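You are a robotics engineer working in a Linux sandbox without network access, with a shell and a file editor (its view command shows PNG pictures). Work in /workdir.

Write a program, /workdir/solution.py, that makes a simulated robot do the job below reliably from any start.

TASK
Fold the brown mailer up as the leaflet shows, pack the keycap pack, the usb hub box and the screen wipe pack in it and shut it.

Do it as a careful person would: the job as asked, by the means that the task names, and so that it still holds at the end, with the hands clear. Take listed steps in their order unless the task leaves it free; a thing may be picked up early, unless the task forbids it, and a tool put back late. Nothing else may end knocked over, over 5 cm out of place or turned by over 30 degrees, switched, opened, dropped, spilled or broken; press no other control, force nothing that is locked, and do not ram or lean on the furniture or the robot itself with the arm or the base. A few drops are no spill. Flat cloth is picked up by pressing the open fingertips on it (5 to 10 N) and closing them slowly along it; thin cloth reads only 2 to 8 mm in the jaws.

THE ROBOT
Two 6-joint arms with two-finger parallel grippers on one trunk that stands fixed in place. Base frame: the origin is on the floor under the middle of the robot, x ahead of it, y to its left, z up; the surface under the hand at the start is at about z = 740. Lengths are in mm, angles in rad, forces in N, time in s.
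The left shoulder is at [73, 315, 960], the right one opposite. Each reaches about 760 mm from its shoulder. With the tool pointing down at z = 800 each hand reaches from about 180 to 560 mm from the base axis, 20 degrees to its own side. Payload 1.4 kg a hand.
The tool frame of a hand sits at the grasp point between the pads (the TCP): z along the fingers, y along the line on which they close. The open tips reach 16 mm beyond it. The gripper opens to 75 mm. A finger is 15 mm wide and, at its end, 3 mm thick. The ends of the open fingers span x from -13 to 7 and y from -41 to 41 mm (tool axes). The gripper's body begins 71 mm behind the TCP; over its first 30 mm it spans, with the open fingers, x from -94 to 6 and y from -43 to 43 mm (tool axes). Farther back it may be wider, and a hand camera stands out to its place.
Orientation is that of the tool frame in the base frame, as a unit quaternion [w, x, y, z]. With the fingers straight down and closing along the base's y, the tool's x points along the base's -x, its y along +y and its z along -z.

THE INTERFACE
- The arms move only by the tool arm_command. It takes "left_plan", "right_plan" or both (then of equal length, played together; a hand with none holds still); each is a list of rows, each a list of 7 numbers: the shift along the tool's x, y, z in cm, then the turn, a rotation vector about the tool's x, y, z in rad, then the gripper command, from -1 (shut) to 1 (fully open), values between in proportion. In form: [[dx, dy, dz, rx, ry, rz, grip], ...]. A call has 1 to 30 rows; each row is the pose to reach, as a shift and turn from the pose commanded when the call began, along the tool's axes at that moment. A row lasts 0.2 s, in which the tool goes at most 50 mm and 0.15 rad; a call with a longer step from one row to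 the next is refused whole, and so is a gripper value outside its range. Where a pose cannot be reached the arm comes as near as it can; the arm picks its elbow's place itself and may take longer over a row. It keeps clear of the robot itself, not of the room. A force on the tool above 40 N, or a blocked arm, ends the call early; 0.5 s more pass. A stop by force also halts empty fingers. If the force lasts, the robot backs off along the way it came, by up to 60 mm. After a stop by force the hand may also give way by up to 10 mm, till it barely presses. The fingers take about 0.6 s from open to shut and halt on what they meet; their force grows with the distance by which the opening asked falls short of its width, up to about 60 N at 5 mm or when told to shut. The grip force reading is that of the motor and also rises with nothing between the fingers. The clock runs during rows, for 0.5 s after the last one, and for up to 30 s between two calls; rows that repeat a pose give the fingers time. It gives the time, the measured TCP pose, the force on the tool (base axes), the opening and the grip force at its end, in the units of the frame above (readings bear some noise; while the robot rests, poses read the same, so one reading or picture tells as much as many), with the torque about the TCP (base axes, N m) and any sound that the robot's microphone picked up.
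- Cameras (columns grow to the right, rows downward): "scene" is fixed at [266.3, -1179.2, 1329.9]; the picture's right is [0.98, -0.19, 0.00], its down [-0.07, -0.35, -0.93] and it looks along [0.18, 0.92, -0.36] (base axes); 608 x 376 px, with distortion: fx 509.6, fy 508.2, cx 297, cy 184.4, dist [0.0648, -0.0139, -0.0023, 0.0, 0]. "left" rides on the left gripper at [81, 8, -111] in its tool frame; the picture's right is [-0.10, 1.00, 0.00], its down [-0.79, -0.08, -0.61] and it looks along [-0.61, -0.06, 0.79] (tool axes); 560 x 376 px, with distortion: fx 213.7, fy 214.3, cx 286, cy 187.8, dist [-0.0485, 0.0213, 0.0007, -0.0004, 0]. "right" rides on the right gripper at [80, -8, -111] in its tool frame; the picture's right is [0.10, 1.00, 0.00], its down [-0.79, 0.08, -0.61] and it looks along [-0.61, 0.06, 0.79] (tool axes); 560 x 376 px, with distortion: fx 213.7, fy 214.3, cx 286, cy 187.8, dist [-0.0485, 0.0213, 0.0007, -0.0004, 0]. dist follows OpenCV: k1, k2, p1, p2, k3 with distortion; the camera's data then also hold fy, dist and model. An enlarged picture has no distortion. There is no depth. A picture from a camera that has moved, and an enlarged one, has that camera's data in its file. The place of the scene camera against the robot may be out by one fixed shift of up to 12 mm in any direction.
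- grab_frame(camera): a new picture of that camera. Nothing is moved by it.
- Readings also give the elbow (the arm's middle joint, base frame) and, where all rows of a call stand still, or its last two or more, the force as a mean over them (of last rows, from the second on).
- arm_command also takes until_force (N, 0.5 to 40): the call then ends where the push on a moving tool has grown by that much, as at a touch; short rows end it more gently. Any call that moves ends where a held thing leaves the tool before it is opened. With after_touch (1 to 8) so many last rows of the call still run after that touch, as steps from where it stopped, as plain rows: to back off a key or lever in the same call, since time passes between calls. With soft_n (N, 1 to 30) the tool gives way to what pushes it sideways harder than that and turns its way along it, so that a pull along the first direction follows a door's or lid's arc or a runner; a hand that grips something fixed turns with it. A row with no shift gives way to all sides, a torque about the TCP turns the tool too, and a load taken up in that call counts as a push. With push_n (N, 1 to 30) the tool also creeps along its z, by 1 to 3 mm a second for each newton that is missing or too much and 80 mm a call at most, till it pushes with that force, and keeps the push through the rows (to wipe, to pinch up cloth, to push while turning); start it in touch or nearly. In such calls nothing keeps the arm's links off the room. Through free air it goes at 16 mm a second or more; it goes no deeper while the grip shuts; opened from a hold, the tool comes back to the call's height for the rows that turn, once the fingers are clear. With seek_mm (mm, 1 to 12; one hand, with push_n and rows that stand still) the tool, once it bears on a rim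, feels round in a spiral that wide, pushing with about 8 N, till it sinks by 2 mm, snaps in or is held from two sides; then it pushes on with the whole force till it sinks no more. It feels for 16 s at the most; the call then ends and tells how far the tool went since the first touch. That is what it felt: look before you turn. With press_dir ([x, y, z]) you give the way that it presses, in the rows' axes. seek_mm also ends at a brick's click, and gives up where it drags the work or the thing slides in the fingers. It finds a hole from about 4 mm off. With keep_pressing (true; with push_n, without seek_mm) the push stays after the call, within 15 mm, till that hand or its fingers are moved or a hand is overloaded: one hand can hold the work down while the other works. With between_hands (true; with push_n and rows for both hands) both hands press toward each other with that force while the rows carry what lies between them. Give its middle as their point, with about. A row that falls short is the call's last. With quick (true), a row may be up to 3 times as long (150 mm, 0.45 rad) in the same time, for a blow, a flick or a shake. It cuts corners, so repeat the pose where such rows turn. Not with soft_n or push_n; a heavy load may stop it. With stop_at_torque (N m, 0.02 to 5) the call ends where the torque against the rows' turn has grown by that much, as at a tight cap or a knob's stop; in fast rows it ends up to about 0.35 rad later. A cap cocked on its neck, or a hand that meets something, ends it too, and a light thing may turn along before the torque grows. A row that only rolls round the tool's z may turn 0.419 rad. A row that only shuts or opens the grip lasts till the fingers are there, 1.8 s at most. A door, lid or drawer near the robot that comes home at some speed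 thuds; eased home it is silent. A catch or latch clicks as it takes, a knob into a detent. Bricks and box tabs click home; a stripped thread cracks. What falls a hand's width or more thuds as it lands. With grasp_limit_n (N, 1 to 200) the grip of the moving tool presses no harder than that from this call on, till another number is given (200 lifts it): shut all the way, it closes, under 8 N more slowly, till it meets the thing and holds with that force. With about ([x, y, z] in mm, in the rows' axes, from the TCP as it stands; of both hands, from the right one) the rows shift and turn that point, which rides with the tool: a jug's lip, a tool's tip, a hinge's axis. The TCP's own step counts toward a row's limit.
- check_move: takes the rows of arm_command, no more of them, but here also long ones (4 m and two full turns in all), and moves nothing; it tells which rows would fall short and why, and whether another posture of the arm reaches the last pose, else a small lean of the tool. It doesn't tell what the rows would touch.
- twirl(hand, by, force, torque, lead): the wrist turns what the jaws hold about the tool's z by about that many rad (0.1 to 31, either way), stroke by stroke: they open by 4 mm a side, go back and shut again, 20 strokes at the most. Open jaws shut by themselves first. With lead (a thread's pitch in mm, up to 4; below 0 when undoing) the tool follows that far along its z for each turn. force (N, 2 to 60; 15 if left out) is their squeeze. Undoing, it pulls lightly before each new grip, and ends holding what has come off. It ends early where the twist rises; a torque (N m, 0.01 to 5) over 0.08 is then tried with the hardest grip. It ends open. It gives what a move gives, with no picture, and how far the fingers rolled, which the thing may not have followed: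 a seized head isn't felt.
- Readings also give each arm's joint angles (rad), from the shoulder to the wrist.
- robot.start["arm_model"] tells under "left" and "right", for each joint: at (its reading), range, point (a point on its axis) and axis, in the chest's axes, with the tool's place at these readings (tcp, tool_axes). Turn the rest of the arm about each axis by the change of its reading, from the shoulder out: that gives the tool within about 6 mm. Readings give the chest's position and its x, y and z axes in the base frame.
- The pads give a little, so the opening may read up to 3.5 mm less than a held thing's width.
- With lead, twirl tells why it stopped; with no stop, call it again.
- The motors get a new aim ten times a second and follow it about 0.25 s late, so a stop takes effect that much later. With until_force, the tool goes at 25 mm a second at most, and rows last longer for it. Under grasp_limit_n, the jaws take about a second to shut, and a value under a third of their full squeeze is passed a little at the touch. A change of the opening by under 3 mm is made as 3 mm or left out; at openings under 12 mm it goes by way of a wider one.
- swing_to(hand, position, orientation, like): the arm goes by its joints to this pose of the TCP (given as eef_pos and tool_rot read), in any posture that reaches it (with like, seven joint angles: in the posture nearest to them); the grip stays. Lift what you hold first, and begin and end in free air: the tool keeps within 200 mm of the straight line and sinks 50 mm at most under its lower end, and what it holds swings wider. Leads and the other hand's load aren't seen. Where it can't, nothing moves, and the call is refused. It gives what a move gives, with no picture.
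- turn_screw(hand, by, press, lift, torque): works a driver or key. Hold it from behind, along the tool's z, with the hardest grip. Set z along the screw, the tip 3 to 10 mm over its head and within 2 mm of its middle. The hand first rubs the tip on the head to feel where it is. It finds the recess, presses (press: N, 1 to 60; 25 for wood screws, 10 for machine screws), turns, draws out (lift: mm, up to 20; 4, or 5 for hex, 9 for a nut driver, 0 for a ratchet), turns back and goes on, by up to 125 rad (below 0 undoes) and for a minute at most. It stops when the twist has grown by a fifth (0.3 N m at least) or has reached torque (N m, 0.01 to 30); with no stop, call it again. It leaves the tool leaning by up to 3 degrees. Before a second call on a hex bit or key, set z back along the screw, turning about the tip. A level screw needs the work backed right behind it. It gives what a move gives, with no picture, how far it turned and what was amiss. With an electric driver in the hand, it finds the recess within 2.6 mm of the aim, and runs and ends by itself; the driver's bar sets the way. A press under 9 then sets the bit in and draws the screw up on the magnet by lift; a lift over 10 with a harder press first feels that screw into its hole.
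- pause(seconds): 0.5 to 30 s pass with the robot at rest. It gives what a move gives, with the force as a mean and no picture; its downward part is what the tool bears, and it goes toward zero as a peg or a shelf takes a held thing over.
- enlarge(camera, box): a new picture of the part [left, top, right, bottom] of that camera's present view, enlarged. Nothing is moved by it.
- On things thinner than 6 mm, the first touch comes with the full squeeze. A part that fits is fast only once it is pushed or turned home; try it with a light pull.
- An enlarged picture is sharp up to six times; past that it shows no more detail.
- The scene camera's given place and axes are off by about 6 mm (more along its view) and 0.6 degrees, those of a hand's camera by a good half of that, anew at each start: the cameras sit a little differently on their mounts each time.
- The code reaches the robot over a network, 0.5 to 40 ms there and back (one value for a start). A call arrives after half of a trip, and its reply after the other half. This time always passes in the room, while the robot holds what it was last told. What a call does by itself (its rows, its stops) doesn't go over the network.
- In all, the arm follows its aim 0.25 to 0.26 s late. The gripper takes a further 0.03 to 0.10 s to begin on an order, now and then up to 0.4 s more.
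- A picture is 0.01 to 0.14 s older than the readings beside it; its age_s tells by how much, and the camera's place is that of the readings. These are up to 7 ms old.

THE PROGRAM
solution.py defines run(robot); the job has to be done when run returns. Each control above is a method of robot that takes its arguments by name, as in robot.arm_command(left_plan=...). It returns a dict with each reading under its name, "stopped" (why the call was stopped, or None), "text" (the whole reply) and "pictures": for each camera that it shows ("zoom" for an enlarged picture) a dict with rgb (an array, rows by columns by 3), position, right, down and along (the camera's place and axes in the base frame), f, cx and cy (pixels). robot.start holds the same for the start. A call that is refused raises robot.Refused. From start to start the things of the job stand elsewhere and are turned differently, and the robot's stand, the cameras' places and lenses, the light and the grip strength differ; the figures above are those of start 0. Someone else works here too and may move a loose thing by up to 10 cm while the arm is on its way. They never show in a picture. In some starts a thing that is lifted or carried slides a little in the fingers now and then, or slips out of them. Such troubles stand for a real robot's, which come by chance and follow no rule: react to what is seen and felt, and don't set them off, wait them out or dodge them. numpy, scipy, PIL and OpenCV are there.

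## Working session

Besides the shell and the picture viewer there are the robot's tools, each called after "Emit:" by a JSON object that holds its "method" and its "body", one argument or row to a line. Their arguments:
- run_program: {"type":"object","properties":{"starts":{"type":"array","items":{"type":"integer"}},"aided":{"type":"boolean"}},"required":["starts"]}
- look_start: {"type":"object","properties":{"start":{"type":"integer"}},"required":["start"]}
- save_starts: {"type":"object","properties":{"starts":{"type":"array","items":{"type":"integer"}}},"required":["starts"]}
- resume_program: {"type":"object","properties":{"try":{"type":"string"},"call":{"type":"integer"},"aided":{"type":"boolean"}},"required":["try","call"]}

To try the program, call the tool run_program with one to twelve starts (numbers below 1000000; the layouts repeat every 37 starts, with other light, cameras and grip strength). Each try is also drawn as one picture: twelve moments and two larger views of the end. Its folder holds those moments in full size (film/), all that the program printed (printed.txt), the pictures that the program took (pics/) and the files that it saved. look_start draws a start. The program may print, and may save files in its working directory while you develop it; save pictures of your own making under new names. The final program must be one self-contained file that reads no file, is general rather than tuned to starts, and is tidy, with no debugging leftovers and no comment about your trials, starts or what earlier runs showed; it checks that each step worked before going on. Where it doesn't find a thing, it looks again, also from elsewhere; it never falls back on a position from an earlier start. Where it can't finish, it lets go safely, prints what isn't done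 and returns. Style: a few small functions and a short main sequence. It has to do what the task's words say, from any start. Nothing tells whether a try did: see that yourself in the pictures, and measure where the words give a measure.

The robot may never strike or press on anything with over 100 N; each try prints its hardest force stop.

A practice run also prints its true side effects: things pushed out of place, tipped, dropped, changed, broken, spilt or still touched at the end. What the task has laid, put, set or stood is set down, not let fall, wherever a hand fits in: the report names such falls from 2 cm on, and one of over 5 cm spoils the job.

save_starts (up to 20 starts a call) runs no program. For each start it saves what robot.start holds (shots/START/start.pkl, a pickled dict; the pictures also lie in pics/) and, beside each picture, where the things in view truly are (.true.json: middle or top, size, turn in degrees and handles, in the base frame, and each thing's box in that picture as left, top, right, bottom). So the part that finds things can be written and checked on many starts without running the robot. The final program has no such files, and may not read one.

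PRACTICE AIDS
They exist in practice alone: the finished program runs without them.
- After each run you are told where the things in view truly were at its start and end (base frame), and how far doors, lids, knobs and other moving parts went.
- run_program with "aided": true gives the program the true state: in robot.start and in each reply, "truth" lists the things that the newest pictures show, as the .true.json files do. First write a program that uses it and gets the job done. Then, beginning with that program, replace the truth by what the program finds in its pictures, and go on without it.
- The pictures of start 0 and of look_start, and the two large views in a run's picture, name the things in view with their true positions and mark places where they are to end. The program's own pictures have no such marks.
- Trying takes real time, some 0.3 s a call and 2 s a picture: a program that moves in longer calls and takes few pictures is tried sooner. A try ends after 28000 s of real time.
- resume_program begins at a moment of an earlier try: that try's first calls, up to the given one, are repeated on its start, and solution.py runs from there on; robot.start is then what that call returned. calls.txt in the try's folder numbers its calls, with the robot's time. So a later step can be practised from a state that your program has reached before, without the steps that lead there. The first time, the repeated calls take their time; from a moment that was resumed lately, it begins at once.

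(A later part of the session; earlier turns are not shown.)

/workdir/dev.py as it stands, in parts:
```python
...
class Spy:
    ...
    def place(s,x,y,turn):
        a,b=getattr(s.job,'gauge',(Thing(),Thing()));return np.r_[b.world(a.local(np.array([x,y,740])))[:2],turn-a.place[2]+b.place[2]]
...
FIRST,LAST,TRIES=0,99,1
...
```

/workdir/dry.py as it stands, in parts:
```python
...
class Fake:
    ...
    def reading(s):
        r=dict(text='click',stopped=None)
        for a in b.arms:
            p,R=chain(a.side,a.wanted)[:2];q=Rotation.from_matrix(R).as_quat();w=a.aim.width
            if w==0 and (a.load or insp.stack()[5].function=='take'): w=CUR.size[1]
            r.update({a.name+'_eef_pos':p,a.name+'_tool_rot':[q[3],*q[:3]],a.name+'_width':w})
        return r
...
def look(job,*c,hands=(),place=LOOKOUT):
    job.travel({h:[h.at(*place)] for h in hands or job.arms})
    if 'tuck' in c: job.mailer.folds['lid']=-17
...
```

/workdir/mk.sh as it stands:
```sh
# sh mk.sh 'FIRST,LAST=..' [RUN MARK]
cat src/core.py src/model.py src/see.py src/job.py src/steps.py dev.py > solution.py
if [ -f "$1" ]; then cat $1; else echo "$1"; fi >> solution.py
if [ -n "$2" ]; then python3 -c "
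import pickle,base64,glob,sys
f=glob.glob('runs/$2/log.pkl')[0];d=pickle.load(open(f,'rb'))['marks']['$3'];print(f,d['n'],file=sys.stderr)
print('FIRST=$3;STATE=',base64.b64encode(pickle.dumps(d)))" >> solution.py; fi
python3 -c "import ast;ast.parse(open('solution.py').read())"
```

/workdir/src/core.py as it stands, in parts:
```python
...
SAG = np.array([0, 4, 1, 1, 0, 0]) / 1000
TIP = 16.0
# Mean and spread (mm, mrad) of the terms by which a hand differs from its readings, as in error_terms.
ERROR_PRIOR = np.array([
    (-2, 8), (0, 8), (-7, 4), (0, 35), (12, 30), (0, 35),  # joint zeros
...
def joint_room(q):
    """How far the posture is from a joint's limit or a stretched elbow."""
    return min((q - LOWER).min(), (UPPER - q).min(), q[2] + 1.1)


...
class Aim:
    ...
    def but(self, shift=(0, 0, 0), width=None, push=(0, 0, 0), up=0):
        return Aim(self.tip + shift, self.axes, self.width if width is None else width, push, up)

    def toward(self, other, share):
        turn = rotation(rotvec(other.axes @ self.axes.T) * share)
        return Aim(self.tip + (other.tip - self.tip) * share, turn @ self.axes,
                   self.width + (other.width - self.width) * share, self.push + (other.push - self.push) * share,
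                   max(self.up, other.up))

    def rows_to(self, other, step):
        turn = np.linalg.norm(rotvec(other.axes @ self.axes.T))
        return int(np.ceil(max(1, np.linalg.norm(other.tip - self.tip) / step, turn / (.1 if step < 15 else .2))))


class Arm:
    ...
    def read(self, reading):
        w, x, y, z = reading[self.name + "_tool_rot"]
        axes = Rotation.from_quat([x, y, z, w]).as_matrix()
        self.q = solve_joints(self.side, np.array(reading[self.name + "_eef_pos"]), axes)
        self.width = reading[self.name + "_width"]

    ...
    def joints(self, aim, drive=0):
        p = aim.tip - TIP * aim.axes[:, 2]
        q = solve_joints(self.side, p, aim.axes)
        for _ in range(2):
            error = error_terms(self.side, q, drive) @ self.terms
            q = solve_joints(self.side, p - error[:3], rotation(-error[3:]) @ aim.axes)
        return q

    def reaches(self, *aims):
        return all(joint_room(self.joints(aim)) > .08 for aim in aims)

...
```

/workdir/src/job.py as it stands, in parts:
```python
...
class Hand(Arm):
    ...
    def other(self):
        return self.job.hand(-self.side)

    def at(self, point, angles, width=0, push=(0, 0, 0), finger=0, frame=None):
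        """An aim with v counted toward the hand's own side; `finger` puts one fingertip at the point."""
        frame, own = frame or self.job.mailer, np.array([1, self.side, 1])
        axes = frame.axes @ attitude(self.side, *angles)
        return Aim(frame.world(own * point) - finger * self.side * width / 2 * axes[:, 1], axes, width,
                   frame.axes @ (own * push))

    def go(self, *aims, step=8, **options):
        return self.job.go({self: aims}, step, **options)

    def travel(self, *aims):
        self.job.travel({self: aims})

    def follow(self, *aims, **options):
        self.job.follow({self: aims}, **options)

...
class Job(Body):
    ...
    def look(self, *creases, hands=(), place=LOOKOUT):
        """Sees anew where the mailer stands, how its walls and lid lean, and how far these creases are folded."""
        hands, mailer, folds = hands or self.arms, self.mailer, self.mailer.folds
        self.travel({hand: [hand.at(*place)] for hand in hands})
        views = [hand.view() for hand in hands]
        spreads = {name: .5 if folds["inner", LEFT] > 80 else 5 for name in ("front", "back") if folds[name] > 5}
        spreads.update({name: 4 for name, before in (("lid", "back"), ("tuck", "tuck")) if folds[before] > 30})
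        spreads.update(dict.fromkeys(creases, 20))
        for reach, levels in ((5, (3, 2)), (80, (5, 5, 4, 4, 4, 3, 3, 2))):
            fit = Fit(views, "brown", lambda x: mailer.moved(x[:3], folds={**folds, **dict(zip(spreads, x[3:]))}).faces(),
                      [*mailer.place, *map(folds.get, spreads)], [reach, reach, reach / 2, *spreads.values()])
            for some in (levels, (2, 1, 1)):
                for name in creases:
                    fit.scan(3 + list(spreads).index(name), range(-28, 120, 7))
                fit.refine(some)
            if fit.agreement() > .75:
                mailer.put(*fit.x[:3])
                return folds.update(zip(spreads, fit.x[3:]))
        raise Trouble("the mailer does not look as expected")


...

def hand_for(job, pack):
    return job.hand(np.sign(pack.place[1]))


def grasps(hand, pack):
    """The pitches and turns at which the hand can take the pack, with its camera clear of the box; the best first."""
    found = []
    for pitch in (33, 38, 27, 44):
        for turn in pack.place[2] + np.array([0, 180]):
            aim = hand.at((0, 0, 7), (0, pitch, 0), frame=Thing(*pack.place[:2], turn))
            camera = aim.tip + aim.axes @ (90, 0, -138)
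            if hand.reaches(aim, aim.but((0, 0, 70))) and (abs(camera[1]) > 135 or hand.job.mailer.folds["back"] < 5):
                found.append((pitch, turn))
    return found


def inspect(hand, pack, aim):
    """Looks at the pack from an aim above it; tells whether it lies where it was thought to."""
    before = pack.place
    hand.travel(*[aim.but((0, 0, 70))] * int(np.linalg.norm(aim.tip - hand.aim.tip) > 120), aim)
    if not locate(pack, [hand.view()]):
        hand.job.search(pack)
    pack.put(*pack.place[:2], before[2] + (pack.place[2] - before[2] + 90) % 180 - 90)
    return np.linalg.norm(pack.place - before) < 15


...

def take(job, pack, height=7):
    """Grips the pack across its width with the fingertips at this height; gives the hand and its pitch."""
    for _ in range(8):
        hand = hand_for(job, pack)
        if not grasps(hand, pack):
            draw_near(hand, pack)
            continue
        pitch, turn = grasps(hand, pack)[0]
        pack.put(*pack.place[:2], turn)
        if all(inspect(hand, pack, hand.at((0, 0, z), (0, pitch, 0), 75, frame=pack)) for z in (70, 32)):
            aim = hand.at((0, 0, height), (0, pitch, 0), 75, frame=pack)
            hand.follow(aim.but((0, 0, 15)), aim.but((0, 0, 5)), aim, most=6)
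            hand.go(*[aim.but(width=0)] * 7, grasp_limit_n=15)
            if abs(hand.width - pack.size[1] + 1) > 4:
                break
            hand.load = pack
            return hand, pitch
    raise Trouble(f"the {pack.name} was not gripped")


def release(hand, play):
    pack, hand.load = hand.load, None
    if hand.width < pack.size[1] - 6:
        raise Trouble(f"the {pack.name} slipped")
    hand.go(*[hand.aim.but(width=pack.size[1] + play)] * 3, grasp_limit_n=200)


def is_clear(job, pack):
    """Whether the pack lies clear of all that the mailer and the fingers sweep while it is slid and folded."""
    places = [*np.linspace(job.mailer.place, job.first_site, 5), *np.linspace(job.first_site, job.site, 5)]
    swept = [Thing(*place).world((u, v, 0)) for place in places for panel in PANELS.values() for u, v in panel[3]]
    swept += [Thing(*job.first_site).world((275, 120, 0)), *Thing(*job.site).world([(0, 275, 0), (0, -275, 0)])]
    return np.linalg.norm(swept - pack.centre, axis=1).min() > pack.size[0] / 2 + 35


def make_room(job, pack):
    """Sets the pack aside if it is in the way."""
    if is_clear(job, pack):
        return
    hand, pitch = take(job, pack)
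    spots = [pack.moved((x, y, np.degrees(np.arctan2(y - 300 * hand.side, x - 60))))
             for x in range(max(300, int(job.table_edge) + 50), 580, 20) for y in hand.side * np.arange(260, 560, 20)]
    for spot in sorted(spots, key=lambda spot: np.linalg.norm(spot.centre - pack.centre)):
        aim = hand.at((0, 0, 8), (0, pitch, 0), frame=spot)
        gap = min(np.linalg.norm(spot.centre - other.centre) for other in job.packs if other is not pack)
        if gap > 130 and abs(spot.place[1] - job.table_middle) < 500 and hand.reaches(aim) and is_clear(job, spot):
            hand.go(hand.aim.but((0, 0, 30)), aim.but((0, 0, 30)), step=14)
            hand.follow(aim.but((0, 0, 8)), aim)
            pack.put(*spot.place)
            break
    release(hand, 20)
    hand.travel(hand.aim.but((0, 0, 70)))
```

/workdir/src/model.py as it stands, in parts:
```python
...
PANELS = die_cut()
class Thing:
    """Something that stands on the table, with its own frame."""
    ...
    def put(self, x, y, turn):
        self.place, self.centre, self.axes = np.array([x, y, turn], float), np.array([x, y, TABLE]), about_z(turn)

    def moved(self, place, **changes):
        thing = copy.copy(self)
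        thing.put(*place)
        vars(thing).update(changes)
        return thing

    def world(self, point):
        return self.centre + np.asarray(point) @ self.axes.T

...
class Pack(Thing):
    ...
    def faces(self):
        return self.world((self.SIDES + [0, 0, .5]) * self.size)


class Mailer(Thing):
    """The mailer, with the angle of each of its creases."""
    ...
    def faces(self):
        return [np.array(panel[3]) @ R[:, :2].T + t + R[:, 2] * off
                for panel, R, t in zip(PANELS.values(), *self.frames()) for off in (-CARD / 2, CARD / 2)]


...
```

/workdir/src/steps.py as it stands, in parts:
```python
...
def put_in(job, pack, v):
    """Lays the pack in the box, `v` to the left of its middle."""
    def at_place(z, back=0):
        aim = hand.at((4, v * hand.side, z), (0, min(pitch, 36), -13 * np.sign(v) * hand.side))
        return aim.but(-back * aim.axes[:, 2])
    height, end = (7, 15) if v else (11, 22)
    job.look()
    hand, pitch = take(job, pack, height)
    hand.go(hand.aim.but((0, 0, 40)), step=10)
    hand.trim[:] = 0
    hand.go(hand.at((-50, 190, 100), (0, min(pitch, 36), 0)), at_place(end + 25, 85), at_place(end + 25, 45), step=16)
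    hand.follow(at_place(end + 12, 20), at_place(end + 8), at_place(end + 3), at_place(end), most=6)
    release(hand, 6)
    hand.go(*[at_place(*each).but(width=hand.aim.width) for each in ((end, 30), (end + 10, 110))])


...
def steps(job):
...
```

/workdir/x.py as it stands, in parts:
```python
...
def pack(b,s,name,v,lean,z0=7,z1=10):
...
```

```bash
cd /workdir && sed -i 's/^SIDE_LOOKOUT = .*/SIDE_LOOKOUT = (-20, 235, 95), (70, 35, 0)/' src/steps.py && sed -i "s/insp.stack()\[5\].function=='take'/any(f.f_code.co_name=='take' for f,_ in traceback.walk_stack(sys._getframe()))/" dry.py
(python3 dry.py 'range(0,18)' 0 5 > /tmp/d1.txt 2>&1 & python3 dry.py 'range(18,37)' 0 5 > /tmp/d2.txt 2>&1; wait); cat /tmp/d1.txt /tmp/d2.txt | grep -v "_front:1[0-2].*{'arms': ([0-9.]*, '[a-z]*', '[a-z]*', [0-9]*)}" | cut -c1-190
```

```text
start 0
  TROUBLE find the things the right arm does not reach ['<module>:72', 'survey:137', 'look:62', 'travel:247', 'go:239']
start 1
  make_room:256 13 {'platform': (0.49, -1, 'cam')}
  make_room:257 4 {'platform': (2.13, -1, 'cam')}
  make_room:261 3 {'platform': (0.22, -1, 'cam')}
  moved screen wipe pack [311 -206 -58] [300 -320 -5]
  moved keycap pack [330 350 110] [320 380 17]
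  moved usb hub box [564 232 -51] [560 300 0]
  look:62 place_mailer:164 raise_back:82 10 {'platform': (-2.53, -1, 'cam')}
start 2
  moved keycap pack [548 165 105] [545 260 -5]
  moved usb hub box [361 228 -171] [425 340 6]
start 3
  moved keycap pack [581 126 141] [420 340 6]
start 4
  moved screen wipe pack [433 -243 -10] [460 -280 3]
  make_room:256 22 {'platform': (7.24, 1, 'cam')}
  make_room:257 4 {'platform': (10.22, 1, 'cam')}
  make_room:261 3 {'platform': (8.87, 1, 'cam')}
  moved keycap pack [344 385 -81] [300 400 23]
  look:62 place_mailer:164 raise_back:82 11 {'platform': (10.95, 1, 'cam')}
start 5
  make_room:256 8 {'platform': (0.49, -1, 'cam')}
  make_room:257 4 {'platform': (2.13, -1, 'cam')}
  make_room:261 3 {'platform': (0.22, -1, 'cam')}
  moved screen wipe pack [330 -261 -169] [300 -320 -5]
  look:62 place_mailer:164 raise_back:82 9 {'platform': (5.18, -1, 'cam')}
  slide:155 place_mailer:167 stand_front:130 5 {'panel': (3.0, 'rail', ('wing', 1), 1, 4)}
  slide:158 place_mailer:167 stand_front:130 6 {'panel': (3.0, 'rail', ('wing', 1), 1, 0)}
start 6
start 7
  moved screen wipe pack [348 -188 2] [457 -280 3]
start 8
start 9
  make_room:256 18 {'platform': (0.49, 1, 'cam')}
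  make_room:257 4 {'platform': (2.13, 1, 'cam')}
  make_room:261 3 {'platform': (0.22, 1, 'cam')}
  moved keycap pack [342 213 -80] [300 320 5]
  moved usb hub box [554 131 38] [520 280 -2]
start 10
  make_room:256 10 {'platform': (0.49, -1, 'cam')}
  make_room:257 4 {'platform': (2.13, -1, 'cam')}
  make_room:261 3 {'platform': (0.22, -1, 'cam')}
  moved screen wipe pack [345 -249 -147] [300 -320 -5]
  look:62 place_mailer:164 raise_back:82 10 {'platform': (14.37, -1, 'cam')}
start 11
  look:62 survey:137 6 {'room1': (0.06, [0.1, 0.42, -0.12, 1.48, -0.59, 1.92], 5)}
  moved screen wipe pack [540 -187 28] [540 -260 5]
  moved usb hub box [390 382 26] [380 440 24]
  look:62 place_mailer:164 raise_back:82 14 {'room1': (0.06, [0.1, 0.42, -0.12, 1.48, -0.59, 1.92], 13)}
start 12
  make_room:256 7 {'platform': (0.49, -1, 'cam')}
  make_room:257 4 {'platform': (2.13, -1, 'cam')}
  make_room:261 3 {'platform': (0.22, -1, 'cam')}
  moved screen wipe pack [330 -285 158] [300 -320 -5]
  moved usb hub box [489 207 -4] [500 260 -5]
  look:62 place_mailer:164 raise_back:82 11 {'platform': (-4.66, -1, 'cam')}
  slide:155 place_mailer:167 stand_front:130 4 {'panel': (-3.0, 'rail', ('wing', 1), 1, 3)}
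  slide:158 place_mailer:167 stand_front:130 6 {'panel': (-3.0, 'rail', ('wing', 1), 1, 0)}
start 13
  make_room:256 15 {'platform': (0.07, -1, 'cam')}
  make_room:257 4 {'platform': (2.13, -1, 'cam')}
  make_room:261 3 {'platform': (0.22, -1, 'cam')}
  moved screen wipe pack [282 -236 -68] [300 -320 -5]
  look:62 place_mailer:164 raise_back:82 13 {'platform': (-9.11, -1, 'cam')}
  slide:151 place_mailer:167 raise_back:82 5 {'platform': (9.6, -1, 'cam')}
  slide:155 place_mailer:167 stand_front:130 4 {'panel': (-2.0, 'rail', 'lid', 1, 3)}
  slide:158 place_mailer:167 stand_front:130 6 {'panel': (-2.0, 'rail', 'lid', 1, 0)}
start 14
  moved usb hub box [552 203 -135] [574 260 -4]
start 15
  moved screen wipe pack [357 -328 71] [440 -300 0]
  inspect:192 <genexpr>:219 take:219 8 {'platform': (-19.0, 1, 'cam')}
  take:221 make_room:249 2 {'platform': (-4.72, 1, 'cam')}
  make_room:256 20 {'platform': (-14.72, 1, 'cam')}
  moved usb hub box [267 378 -6] [460 500 27]
start 16
start 17
  inspect:192 <genexpr>:219 take:219 7 {'platform': (-19.0, 1, 'cam')}
  take:221 make_room:249 2 {'platform': (-4.72, 1, 'cam')}
  take:222 make_room:249 7 {'platform': (11.31, 1, 'cam')}
  make_room:256 12 {'platform': (-15.27, 1, 'cam')}
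  make_room:257 4 {'platform': (2.13, 1, 'cam')}
  make_room:261 3 {'platform': (0.22, 1, 'cam')}
  moved keycap pack [249 213 20] [300 320 5]
  moved usb hub box [436 147 71] [480 280 -3]
  slide:155 place_mailer:167 stand_front:130 5 {'panel': (-3.0, 'rail', ('wing', 1), 1, 3)}
  slide:158 place_mailer:167 stand_front:130 6 {'panel': (-3.0, 'rail', ('wing', 1), 1, 0)}
start 18
  TROUBLE find the things the left arm does not reach ['<module>:72', 'survey:137', 'look:62', 'travel:247', 'go:239']
start 19
  moved screen wipe pack [380 -176 103] [477 -280 3]
start 20
start 21
  moved keycap pack [418 252 -151] [385 360 10]
start 22
  inspect:192 <genexpr>:219 take:219 8 {'platform': (14.02, 1, 'cam')}
  make_room:256 14 {'platform': (0.49, 1, 'cam')}
  make_room:257 4 {'platform': (2.13, 1, 'cam')}
  make_room:261 3 {'platform': (0.22, 1, 'cam')}
  moved keycap pack [312 177 174] [300 320 5]
  moved usb hub box [451 283 -73] [460 300 0]
start 23
  make_room:256 16 {'platform': (0.49, -1, 'cam')}
  make_room:257 4 {'platform': (2.13, -1, 'cam')}
  make_room:261 3 {'platform': (0.22, -1, 'cam')}
  moved screen wipe pack [319 -311 65] [300 -320 -5]
  moved keycap pack [443 276 10] [460 280 -3]
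  look:62 place_mailer:164 raise_back:82 10 {'platform': (-7.45, -1, 'cam')}
  slide:155 place_mailer:167 stand_front:130 4 {'panel': (-2.0, 'rail', ('wing', 1), 1, 3)}
  slide:158 place_mailer:167 stand_front:130 6 {'panel': (-1.0, 'rail', ('wing', 1), 1, 0)}
start 24
  look:62 survey:137 6 {'room-1': (0.06, [0.38, 0.81, -0.75, 1.48, 0.6, -1.5], 5)}
  inspect:192 <genexpr>:219 take:219 9 {'platform': (9.26, -1, 'cam')}
  take:221 make_room:249 2 {'platform': (12.66, -1, 'cam')}
  make_room:256 11 {'platform': (-5.15, -1, 'cam')}
  make_room:257 4 {'platform': (2.13, -1, 'cam')}
  make_room:261 3 {'platform': (0.22, -1, 'cam')}
  moved screen wipe pack [265 -221 -48] [300 -320 -5]
  look:62 place_mailer:164 raise_back:82 11 {'room-1': (0.06, [0.38, 0.81, -0.75, 1.48, 0.6, -1.5], 10)}
start 25
  inspect:192 <genexpr>:219 take:219 6 {'platform': (-15.89, 1, 'cam')}
  take:221 make_room:249 2 {'platform': (-15.9, 1, 'cam')}
  take:222 make_room:249 7 {'platform': (0.15, 1, 'cam')}
  make_room:256 7 {'platform': (-15.9, 1, 'cam')}
  make_room:257 4 {'platform': (7.99, 1, 'cam')}
  release:234 make_room:260 3 {'platform': (13.38, 1, 'cam')}
  make_room:261 3 {'platform': (7.99, 1, 'cam')}
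  moved keycap pack [276 275 6] [300 320 5]
  moved usb hub box [533 168 -134] [540 260 -5]
start 26
start 27
  moved screen wipe pack [429 -260 69] [467 -280 3]
  moved usb hub box [599 349 87] [367 400 18]
start 28
  moved usb hub box [397 313 -120] [432 340 6]
start 29
  TROUBLE find the things the right arm does not reach ['<module>:72', 'survey:137', 'look:62', 'travel:247', 'go:239']
start 30
  TROUBLE find the things the right arm does not reach ['<module>:72', 'survey:137', 'look:62', 'travel:247', 'go:239']
start 31
  moved screen wipe pack [314 -271 34] [322 -340 -9]
  moved keycap pack [355 322 -61] [322 340 9]
start 32
  moved keycap pack [303 219 -98] [325 340 9]
start 33
  moved keycap pack [471 281 -146] [480 280 -3]
start 34
  TROUBLE find the things the right arm does not reach ['<module>:72', 'survey:137', 'look:62', 'travel:247', 'go:239']
start 35
start 36
```

```bash
cd /workdir && python3 - <<'EOF'
s=open('src/core.py').read()
s=s.replace('''    def rows_to(self, other, step):''','''    def camera(self):
        return self.tip + self.axes @ (90, 0, -138)

    def rows_to(self, other, step):''')
s=s.replace('''        return all(joint_room(self.joints(aim)) > .08 for aim in aims)''','''        return all(aim.camera()[0] > TRUNK + 30 and joint_room(self.joints(aim)) > .08 for aim in aims)''')
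s=s.replace('''TIP = 16.0
''','''TIP = 16.0
TRUNK = 130.0  # how far the robot's own platform reaches ahead
''')
open('src/core.py','w').write(s)
s=open('src/job.py').read()
s=s.replace('''        self.travel({hand: [hand.at(*place)] for hand in hands})
        views''','''        frame = Thing(*np.clip(mailer.place, (290, -40, -8), (420, 130, 12)))
        self.travel({hand: [hand.at(*place, frame=frame)] for hand in hands})
        views''')
a=s.index('def grasps(');b=s.index('def inspect(')
s=s[:a]+'''def grasps(hand, pack, pitches=PACKING_PITCHES):
    """The pitches and turns at which the hand can take the pack, with its camera clear of the box; the best first."""
    found = []
    for pitch in pitches:
        for turn in pack.place[2] + np.array([0, 180]):
            aim = hand.at((0, 0, 7), (0, pitch, 0), frame=Thing(*pack.place[:2], turn))
            if hand.reaches(aim, aim.but((0, 0, 70))) and (abs(aim.camera()[1]) > 135 or pitches != PACKING_PITCHES):
                found.append((pitch, turn))
    return found


'''+s[b:]
s=s.replace('''def hand_for(job, pack):
    return job.hand(np.sign(pack.place[1]))
''','''PACKING_PITCHES = (33, 38, 27, 44)  # with which a hand gets in under the open lid
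''')
s=s.replace('''def take(job, pack, height=7):''','''def take(job, pack, pitches, height=7):''')
s=s.replace('''        hand = hand_for(job, pack)
        if not grasps(hand, pack):''','''        hand = job.hand(pack.place[1])
        if not grasps(hand, pack, pitches):''')
s=s.replace('grasps(hand, pack)[0]','grasps(hand, pack, pitches)[0]')
s=s.replace('''    hand.travel(*[aim.but((0, 0, 70))] * int(np.linalg.norm(aim.tip - hand.aim.tip) > 120), aim)''','''    hand.travel(*[aim.but((0, 0, 70))] * int(np.linalg.norm(aim.camera() - hand.aim.camera()) > 90), aim)''')
a=s.index('def make_room(')
s=s[:a]+'''def free_spots(job, hand, pack):
    """Places on the table, the nearest first, where the pack would be out of the way and easy to take."""
    spots = [pack.moved((x, y, np.degrees(np.arctan2(y - 300 * hand.side, x - 60)) - hand.side * slant))
             for x in np.arange(max(280, job.table_edge + 55), 560, 20) for y in hand.side * np.arange(260, 560, 20)
             for slant in (10, 60) if abs(y - job.table_middle) < 500]
    for spot in sorted(spots, key=lambda spot: np.linalg.norm(spot.centre - pack.centre)):
        gap = min(np.linalg.norm(spot.centre - other.centre) for other in job.packs if other is not pack)
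        if gap > 130 and is_clear(job, spot, 45) and len(grasps(hand, spot)) > 2:
            yield spot


def make_room(job, pack):
    """Sets the pack down elsewhere if it is in the way or lies badly for packing."""
    if is_clear(job, pack, 35) and len(grasps(job.hand(pack.place[1]), pack)) > 1:
        return
    hand, pitch = take(job, pack, (25, 33, 15, 42, 5, -5))
    lifted = hand.aim.but((0, 0, 30))
    for spot in free_spots(job, hand, pack):
        aim = hand.at((0, 0, 8), (0, pitch, 0), frame=spot)
        if hand.reaches(*[lifted.toward(aim, share) for share in np.linspace(.2, 1, 5)]):
            hand.go(lifted, aim.but((0, 0, 30)), step=14)
            hand.follow(aim.but((0, 0, 8)), aim)
            pack.put(*spot.place)
            break
    release(hand, 20)
    hand.travel(hand.aim.but((0, 0, 120)))
'''
s=s.replace('def is_clear(job, pack):','def is_clear(job, pack, margin):').replace('pack.size[0] / 2 + 35','pack.size[0] / 2 + margin')
s=s.replace('''    swept = [Thing(*place).world((u, v, 0)) for place in places for panel in PANELS.values() for u, v in panel[3]]
    swept += [Thing(*job.first_site).world((275, 120, 0)), *Thing(*job.site).world([(0, 275, 0), (0, -275, 0)])]
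    return np.linalg.norm(swept - pack.centre''','''    swept = [face for place in places for face in Mailer(*place).faces()]
    swept += [Thing(*job.first_site).world((275, 120, 0)), *Thing(*job.site).world([(0, 275, 0), (0, -275, 0)])]
    return np.linalg.norm(np.vstack(swept) - pack.centre''')
open('src/job.py','w').write(s)
s=open('src/steps.py').read()
s=s.replace('take(job, pack, height)','take(job, pack, PACKING_PITCHES, height)')
open('src/steps.py','w').write(s)
EOF
(python3 dry.py 'range(0,18)' 0 4 > /tmp/d1.txt 2>&1 & python3 dry.py 'range(18,37)' 0 4 > /tmp/d2.txt 2>&1; wait); cat /tmp/d1.txt /tmp/d2.txt | grep -v moved | tr '\n' '~' | sed 's/\(start [0-9]*~\)*\(start [0-9]*\)~/\2/g' | tr '~' '\n' | cut -c1-190;  cat /tmp/d1.txt /tmp/d2.txt | grep -c moved; sh mk.sh 'LAST=6'
```

```text
start 0  TROUBLE find the things the right arm does not reach ['<module>:72', 'survey:138', 'look:62', 'travel:251', 'go:243']
start 11  look:62 survey:138 6 {'room1': (0.06, [0.1, 0.42, -0.12, 1.48, -0.59, 1.92], 5)}
  look:62 place_mailer:165 raise_back:82 13 {'room1': (0.06, [0.1, 0.42, -0.12, 1.48, -0.59, 1.92], 12)}
start 13  slide:152 place_mailer:168 raise_back:82 5 {'platform': (9.6, -1, 'cam')}
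start 18  TROUBLE find the things the left arm does not reach ['<module>:72', 'survey:138', 'look:62', 'travel:251', 'go:243']
start 23  inspect:191 <genexpr>:218 take:218 2 {'platform': (9.9, 1, 'cam')}
  take:220 make_room:259 2 {'platform': (8.25, 1, 'cam')}
  take:221 make_room:259 7 {'platform': (8.25, 1, 'cam')}
  make_room:264 10 {'platform': (8.25, 1, 'cam')}
start 24  look:62 survey:138 6 {'room-1': (0.06, [0.38, 0.81, -0.75, 1.48, 0.6, -1.5], 5)}
  make_room:264 14 {'platform': (12.37, -1, 'cam')}
  look:62 place_mailer:165 raise_back:82 12 {'room-1': (0.06, [0.38, 0.81, -0.75, 1.48, 0.6, -1.5], 11)}
start 29  TROUBLE find the things the right arm does not reach ['<module>:72', 'survey:138', 'look:62', 'travel:251', 'go:243']
start 30  TROUBLE find the things the right arm does not reach ['<module>:72', 'survey:138', 'look:62', 'travel:251', 'go:243']
start 34  TROUBLE find the things the right arm does not reach ['<module>:72', 'survey:138', 'look:62', 'travel:251', 'go:243']
start 36
45
```

```bash
cd /workdir && sed -i 's/h.at(\*place)\]/h.at(*place,frame=Thing(*np.clip(job.mailer.place,(290,-40,-8),(420,130,12))))]/' dry.py && python3 dry.py '[0,18,29,30,34]' 0 4 | grep -v moved | cut -c1-190; sh mk.sh 'LAST=6'
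```

```text
start 0
start 18
start 29
start 30
  TROUBLE set the packs aside the left arm does not reach ['<module>:72', 'make_room:259', 'take:218', '<genexpr>:218', 'inspect:191', 'travel:39', 'travel:251', 'go:243']
start 34
```

Emit:
{"method": "run_program", "body": {
  "starts": [0,17,22],
  "aided": true
}}

```text
start 0: the program ran to its end; ended at 199 s after 142 calls; force stops 0; side effects: none; picture: runs/056_start0/film.png
truly, at the start (base frame, mm): brown mailer middle [417.0, 91.0, 741.0], turned -55.0 degrees; keycap pack middle [545.0, 467.0, 749.0], turned 97.0 degrees; brown mailer inside top [420.0, 93.0, 743.0], turned -55.0 degrees; usb hub box middle [441.0, 410.0, 749.0], turned 167.0 degrees; screen wipe pack middle [451.0, -262.0, 748.0], turned -85.0 degrees; brown mailer front wall middle [345.0, 40.0, 741.0], turned to 0.0 degrees (shut 90.0, open 0.0); brown mailer right front ear middle [412.0, -53.0, 741.0], turned to -0.0 degrees (shut 90.0, open 0.0); brown mailer left front ear middle [279.0, 135.0, 741.0], turned to -0.0 degrees (shut 90.0, open 0.0); brown mailer right outer wall middle [489.0, -11.0, 741.0], turned to -0.0 degrees (shut 90.0, open 0.0); brown mailer left outer wall middle [344.0, 193.0, 741.0], turned to -0.0 degrees (shut 90.0, open 0.0); brown mailer right wall top middle [509.0, -40.0, 741.0], turned to 0.0 degrees (shut 90.0, open 0.0); brown mailer left wall top middle [324.0, 221.0, 741.0], turned to 0.0 degrees (shut 90.0, open 0.0); brown mailer right inner wall middle [529.0, -68.0, 741.0], turned to 0.0 degrees (shut 90.0, open 0.0); brown mailer back wall middle [489.0, 142.0, 741.0], turned to -0.0 degrees (shut 90.0, open 0.0); brown mailer left inner wall middle [304.0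, 249.0, 741.0], turned to 0.0 degrees (shut 90.0, open 0.0); brown mailer right back ear middle [554.0, 47.0, 741.0], turned to 0.0 degrees (shut 90.0, open 0.0)
truly, at the end (base frame, mm): brown mailer middle [372.0, 8.0, 742.0], turned -87.0 degrees; keycap pack middle [545.0, 467.0, 749.0], turned 97.0 degrees; brown mailer inside top [376.0, 9.0, 743.0], turned -87.0 degrees; usb hub box middle [441.0, 410.0, 749.0], turned 167.0 degrees; screen wipe pack middle [453.0, -301.0, 748.0], turned 9.0 degrees; brown mailer left outer wall middle [366.0, 133.0, 741.0], turned to -0.0 degrees (shut 90.0, open 0.0); brown mailer right outer wall middle [379.0, -117.0, 742.0], turned to 0.0 degrees (shut 90.0, open 0.0); brown mailer right wall top middle [381.0, -151.0, 742.0], turned to 0.1 degrees (shut 90.0, open 0.0); brown mailer left wall top middle [364.0, 168.0, 742.0], turned to 0.2 degrees (shut 90.0, open 0.0); brown mailer right inner wall middle [382.0, -186.0, 742.0], turned to -0.0 degrees (shut 90.0, open 0.0); brown mailer left inner wall middle [362.0, 202.0, 742.0], turned to -0.0 degrees (shut 90.0, open 0.0); brown mailer left back ear middle [447.0, 127.0, 759.0], turned to 0.0 degrees (shut 90.0, open 0.0); brown mailer right back ear middle [459.0, -102.0, 759.0], turned to 0.0 degrees (shut 90.0, open 0.0); brown mailer right front ear middle [292.0, -111.0, 742.0], turned to 0.0 degrees (shut 90.0, open 0.0); brown mailer left front ear middle [280.0, 119.0, 742.0], turned to 0.0 degrees (shut 90.0, open 0.0); brown mailer left lid wing middle [512.0, 117.0, 821.0], turned to 34.4 degrees (shut 90.0, open 0.0)
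truly, parts that move: brown mailer front wall turns from 90 (shut) to 0 (open) degrees: 0 at the start, 0 to 0 on the way, 0 at the end; brown mailer right front ear turns from 90 (shut) to 0 (open) degrees: -0 at the start, -0 to -0 on the way, 0 at the end; brown mailer left front ear turns from 90 (shut) to 0 (open) degrees: -0 at the start, -0 to -0 on the way, 0 at the end; brown mailer right outer wall turns from 90 (shut) to 0 (open) degrees: -0 at the start, -0 to -0 on the way, 0 at the end; brown mailer left outer wall turns from 90 (shut) to 0 (open) degrees: -0 at the start, -0 to -0 on the way, -0 at the end; brown mailer right wall top turns from 90 (shut) to 0 (open) degrees: 0 at the start, 0 to 0.1 on the way, 0.1 at the end; brown mailer left wall top turns from 90 (shut) to 0 (open) degrees: 0 at the start, 0 to 0.2 on the way, 0.2 at the end; brown mailer right inner wall turns from 90 (shut) to 0 (open) degrees: 0 at the start, 0 to 0 on the way, -0 at the end

start 17: the program ran to its end; ended at 30 s after 32 calls; force stops 0; side effects: none; picture: runs/056_start17/film.png
truly, at the start (base frame, mm): brown mailer middle [300.0, -132.0, 741.0], turned -70.0 degrees; keycap pack middle [249.0, 213.0, 749.0], turned 20.0 degrees; brown mailer inside top [304.0, -131.0, 743.0], turned -70.0 degrees; usb hub box middle [436.0, 147.0, 749.0], turned 71.0 degrees; screen wipe pack middle [332.0, -454.0, 748.0], turned 136.0 degrees; brown mailer right wall top middle [354.0, -283.0, 741.0], turned to 0.0 degrees (shut 90.0, open 0.0); brown mailer right inner wall middle [366.0, -315.0, 741.0], turned to 0.0 degrees (shut 90.0, open 0.0); brown mailer left wall top middle [245.0, 18.0, 741.0], turned to 0.0 degrees (shut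 90.0, open 0.0); brown mailer left outer wall middle [257.0, -15.0, 741.0], turned to -0.0 degrees (shut 90.0, open 0.0); brown mailer left inner wall middle [234.0, 50.0, 741.0], turned to 0.0 degrees (shut 90.0, open 0.0); brown mailer right outer wall middle [342.0, -250.0, 741.0], turned to -0.0 degrees (shut 90.0, open 0.0); brown mailer left back ear middle [342.0, 5.0, 741.0], turned to 0.0 degrees (shut 90.0, open 0.0); brown mailer right back ear middle [420.0, -211.0, 741.0], turned to 0.0 degrees (shut 90.0, open 0.0); brown mailer right front ear middle [257.0, -270.0, 741.0], turned to -0.0 degrees (shut 90.0, open 0.0); brown mailer left front ear middle [179.0, -54.0, 741.0], turned to -0.0 degrees (shut 90.0, open 0.0); brown mailer left lid wing middle [428.0, 26.0, 741.0], turned to 0.0 degrees (shut 90.0, open 0.0)
truly, at the end (base frame, mm): brown mailer middle [300.0, -132.0, 741.0], turned -70.0 degrees; keycap pack middle [249.0, 213.0, 749.0], turned 20.0 degrees; brown mailer inside top [304.0, -131.0, 743.0], turned -70.0 degrees; usb hub box middle [436.0, 147.0, 749.0], turned 71.0 degrees; screen wipe pack middle [332.0, -454.0, 748.0], turned 136.0 degrees; brown mailer left inner wall middle [234.0, 50.0, 741.0], turned to 0.0 degrees (shut 90.0, open 0.0); brown mailer left wall top middle [245.0, 18.0, 741.0], turned to 0.0 degrees (shut 90.0, open 0.0); brown mailer left outer wall middle [257.0, -15.0, 741.0], turned to -0.0 degrees (shut 90.0, open 0.0); brown mailer left back ear middle [342.0, 5.0, 741.0], turned to 0.0 degrees (shut 90.0, open 0.0); brown mailer right front ear middle [257.0, -270.0, 741.0], turned to -0.0 degrees (shut 90.0, open 0.0); brown mailer right outer wall middle [342.0, -250.0, 741.0], turned to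 -0.0 degrees (shut 90.0, open 0.0); brown mailer right wall top middle [354.0, -283.0, 741.0], turned to 0.0 degrees (shut 90.0, open 0.0); brown mailer right inner wall middle [366.0, -315.0, 741.0], turned to 0.0 degrees (shut 90.0, open 0.0); brown mailer left lid wing middle [428.0, 26.0, 741.0], turned to 0.0 degrees (shut 90.0, open 0.0); brown mailer front wall middle [217.0, -162.0, 741.0], turned to 0.0 degrees (shut 90.0, open 0.0); brown mailer left front ear middle [179.0, -54.0, 741.0], turned to -0.0 degrees (shut 90.0, open 0.0)
truly, parts that move: brown mailer right wall top turns from 90 (shut) to 0 (open) degrees: 0 at the start, 0 to 0 on the way, 0 at the end; brown mailer right inner wall turns from 90 (shut) to 0 (open) degrees: 0 at the start, 0 to 0 on the way, 0 at the end; brown mailer left wall top turns from 90 (shut) to 0 (open) degrees: 0 at the start, 0 to 0 on the way, 0 at the end; brown mailer left outer wall turns from 90 (shut) to 0 (open) degrees: -0 at the start, -0 to -0 on the way, -0 at the end; brown mailer left inner wall turns from 90 (shut) to 0 (open) degrees: 0 at the start, 0 to 0 on the way, 0 at the end; brown mailer right outer wall turns from 90 (shut) to 0 (open) degrees: -0 at the start, -0 to -0 on the way, -0 at the end; brown mailer left back ear turns from 90 (shut) to 0 (open) degrees: 0 at the start, 0 to 0 on the way, 0 at the end; brown mailer right back ear turns from 90 (shut) to 0 (open) degrees: 0 at the start, 0 to 0 on the way, 0 at the end

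start 22: the program ran to its end; ended at 43 s after 41 calls; force stops 0; side effects: none; picture: runs/056_start22/film.png
truly, at the start (base frame, mm): brown mailer middle [364.0, -45.0, 741.0], turned -126.0 degrees; keycap pack middle [312.0, 177.0, 749.0], turned 174.0 degrees; brown mailer inside top [367.0, -47.0, 743.0], turned -126.0 degrees; usb hub box middle [451.0, 283.0, 749.0], turned -73.0 degrees; screen wipe pack middle [393.0, -349.0, 748.0], turned -38.0 degrees; brown mailer right outer wall middle [290.0, -146.0, 741.0], turned to -0.0 degrees (shut 90.0, open 0.0); brown mailer left front ear middle [362.0, 99.0, 741.0], turned to -0.0 degrees (shut 90.0, open 0.0); brown mailer right wall top middle [269.0, -174.0, 741.0], turned to 0.0 degrees (shut 90.0, open 0.0); brown mailer right front ear middle [226.0, -86.0, 741.0], turned to -0.0 degrees (shut 90.0, open 0.0); brown mailer right back ear middle [366.0, -189.0, 741.0], turned to 0.0 degrees (shut 90.0, open 0.0); brown mailer front wall middle [293.0, 7.0, 741.0], turned to 0.0 degrees (shut 90.0, open 0.0); brown mailer right inner wall middle [249.0, -201.0, 741.0], turned to 0.0 degrees (shut 90.0, open 0.0); brown mailer back wall middle [435.0, -97.0, 741.0], turned to -0.0 degrees (shut 90.0, open 0.0); brown mailer left wall top middle [458.0, 84.0, 741.0], turned to 0.0 degrees (shut 90.0, open 0.0); brown mailer left inner wall middle [479.0, 112.0, 741.0], turned to 0.0 degrees (shut 90.0, open 0.0); brown mailer left outer wall middle [438.0, 56.0, 741.0], turned to -0.0 degrees (shut 90.0, open 0.0)
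truly, at the end (base frame, mm): brown mailer middle [364.0, -45.0, 741.0], turned -126.0 degrees; keycap pack middle [312.0, 177.0, 749.0], turned 174.0 degrees; brown mailer inside top [367.0, -47.0, 743.0], turned -126.0 degrees; usb hub box middle [451.0, 283.0, 749.0], turned -73.0 degrees; screen wipe pack middle [421.0, -360.0, 748.0], turned 3.0 degrees; brown mailer left front ear middle [362.0, 99.0, 741.0], turned to -0.0 degrees (shut 90.0, open 0.0); brown mailer front wall middle [293.0, 7.0, 741.0], turned to 0.0 degrees (shut 90.0, open 0.0); brown mailer left wall top middle [458.0, 84.0, 741.0], turned to 0.0 degrees (shut 90.0, open 0.0); brown mailer left outer wall middle [438.0, 56.0, 741.0], turned to -0.0 degrees (shut 90.0, open 0.0); brown mailer right lid wing middle [442.0, -233.0, 741.0], turned to 0.0 degrees (shut 90.0, open 0.0); brown mailer left inner wall middle [479.0, 112.0, 741.0], turned to 0.0 degrees (shut 90.0, open 0.0); brown mailer right back ear middle [366.0, -189.0, 741.0], turned to 0.0 degrees (shut 90.0, open 0.0); brown mailer tuck flap middle [571.0, -197.0, 741.0], turned to -0.0 degrees (shut 90.0, open 0.0); brown mailer lid middle [504.0, -148.0, 741.0], turned to -0.0 degrees (shut 90.0, open 0.0); brown mailer right inner wall middle [249.0, -201.0, 741.0], turned to 0.0 degrees (shut 90.0, open 0.0); brown mailer right wall top middle [269.0, -174.0, 741.0], turned to 0.0 degrees (shut 90.0, open 0.0)
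truly, parts that move: brown mailer right outer wall turns from 90 (shut) to 0 (open) degrees: -0 at the start, -0 to -0 on the way, -0 at the end; brown mailer left front ear turns from 90 (shut) to 0 (open) degrees: -0 at the start, -0 to -0 on the way, -0 at the end; brown mailer right wall top turns from 90 (shut) to 0 (open) degrees: 0 at the start, 0 to 0 on the way, 0 at the end; brown mailer right front ear turns from 90 (shut) to 0 (open) degrees: -0 at the start, -0 to -0 on the way, -0 at the end; brown mailer right back ear turns from 90 (shut) to 0 (open) degrees: 0 at the start, 0 to 0 on the way, 0 at the end; brown mailer front wall turns from 90 (shut) to 0 (open) degrees: 0 at the start, 0 to 0 on the way, 0 at the end; brown mailer right inner wall turns from 90 (shut) to 0 (open) degrees: 0 at the start, 0 to 0 on the way, 0 at the end; brown mailer back wall turns from 90 (shut) to 0 (open) degrees: -0 at the start, -0 to -0 on the way, -0 at the end
```

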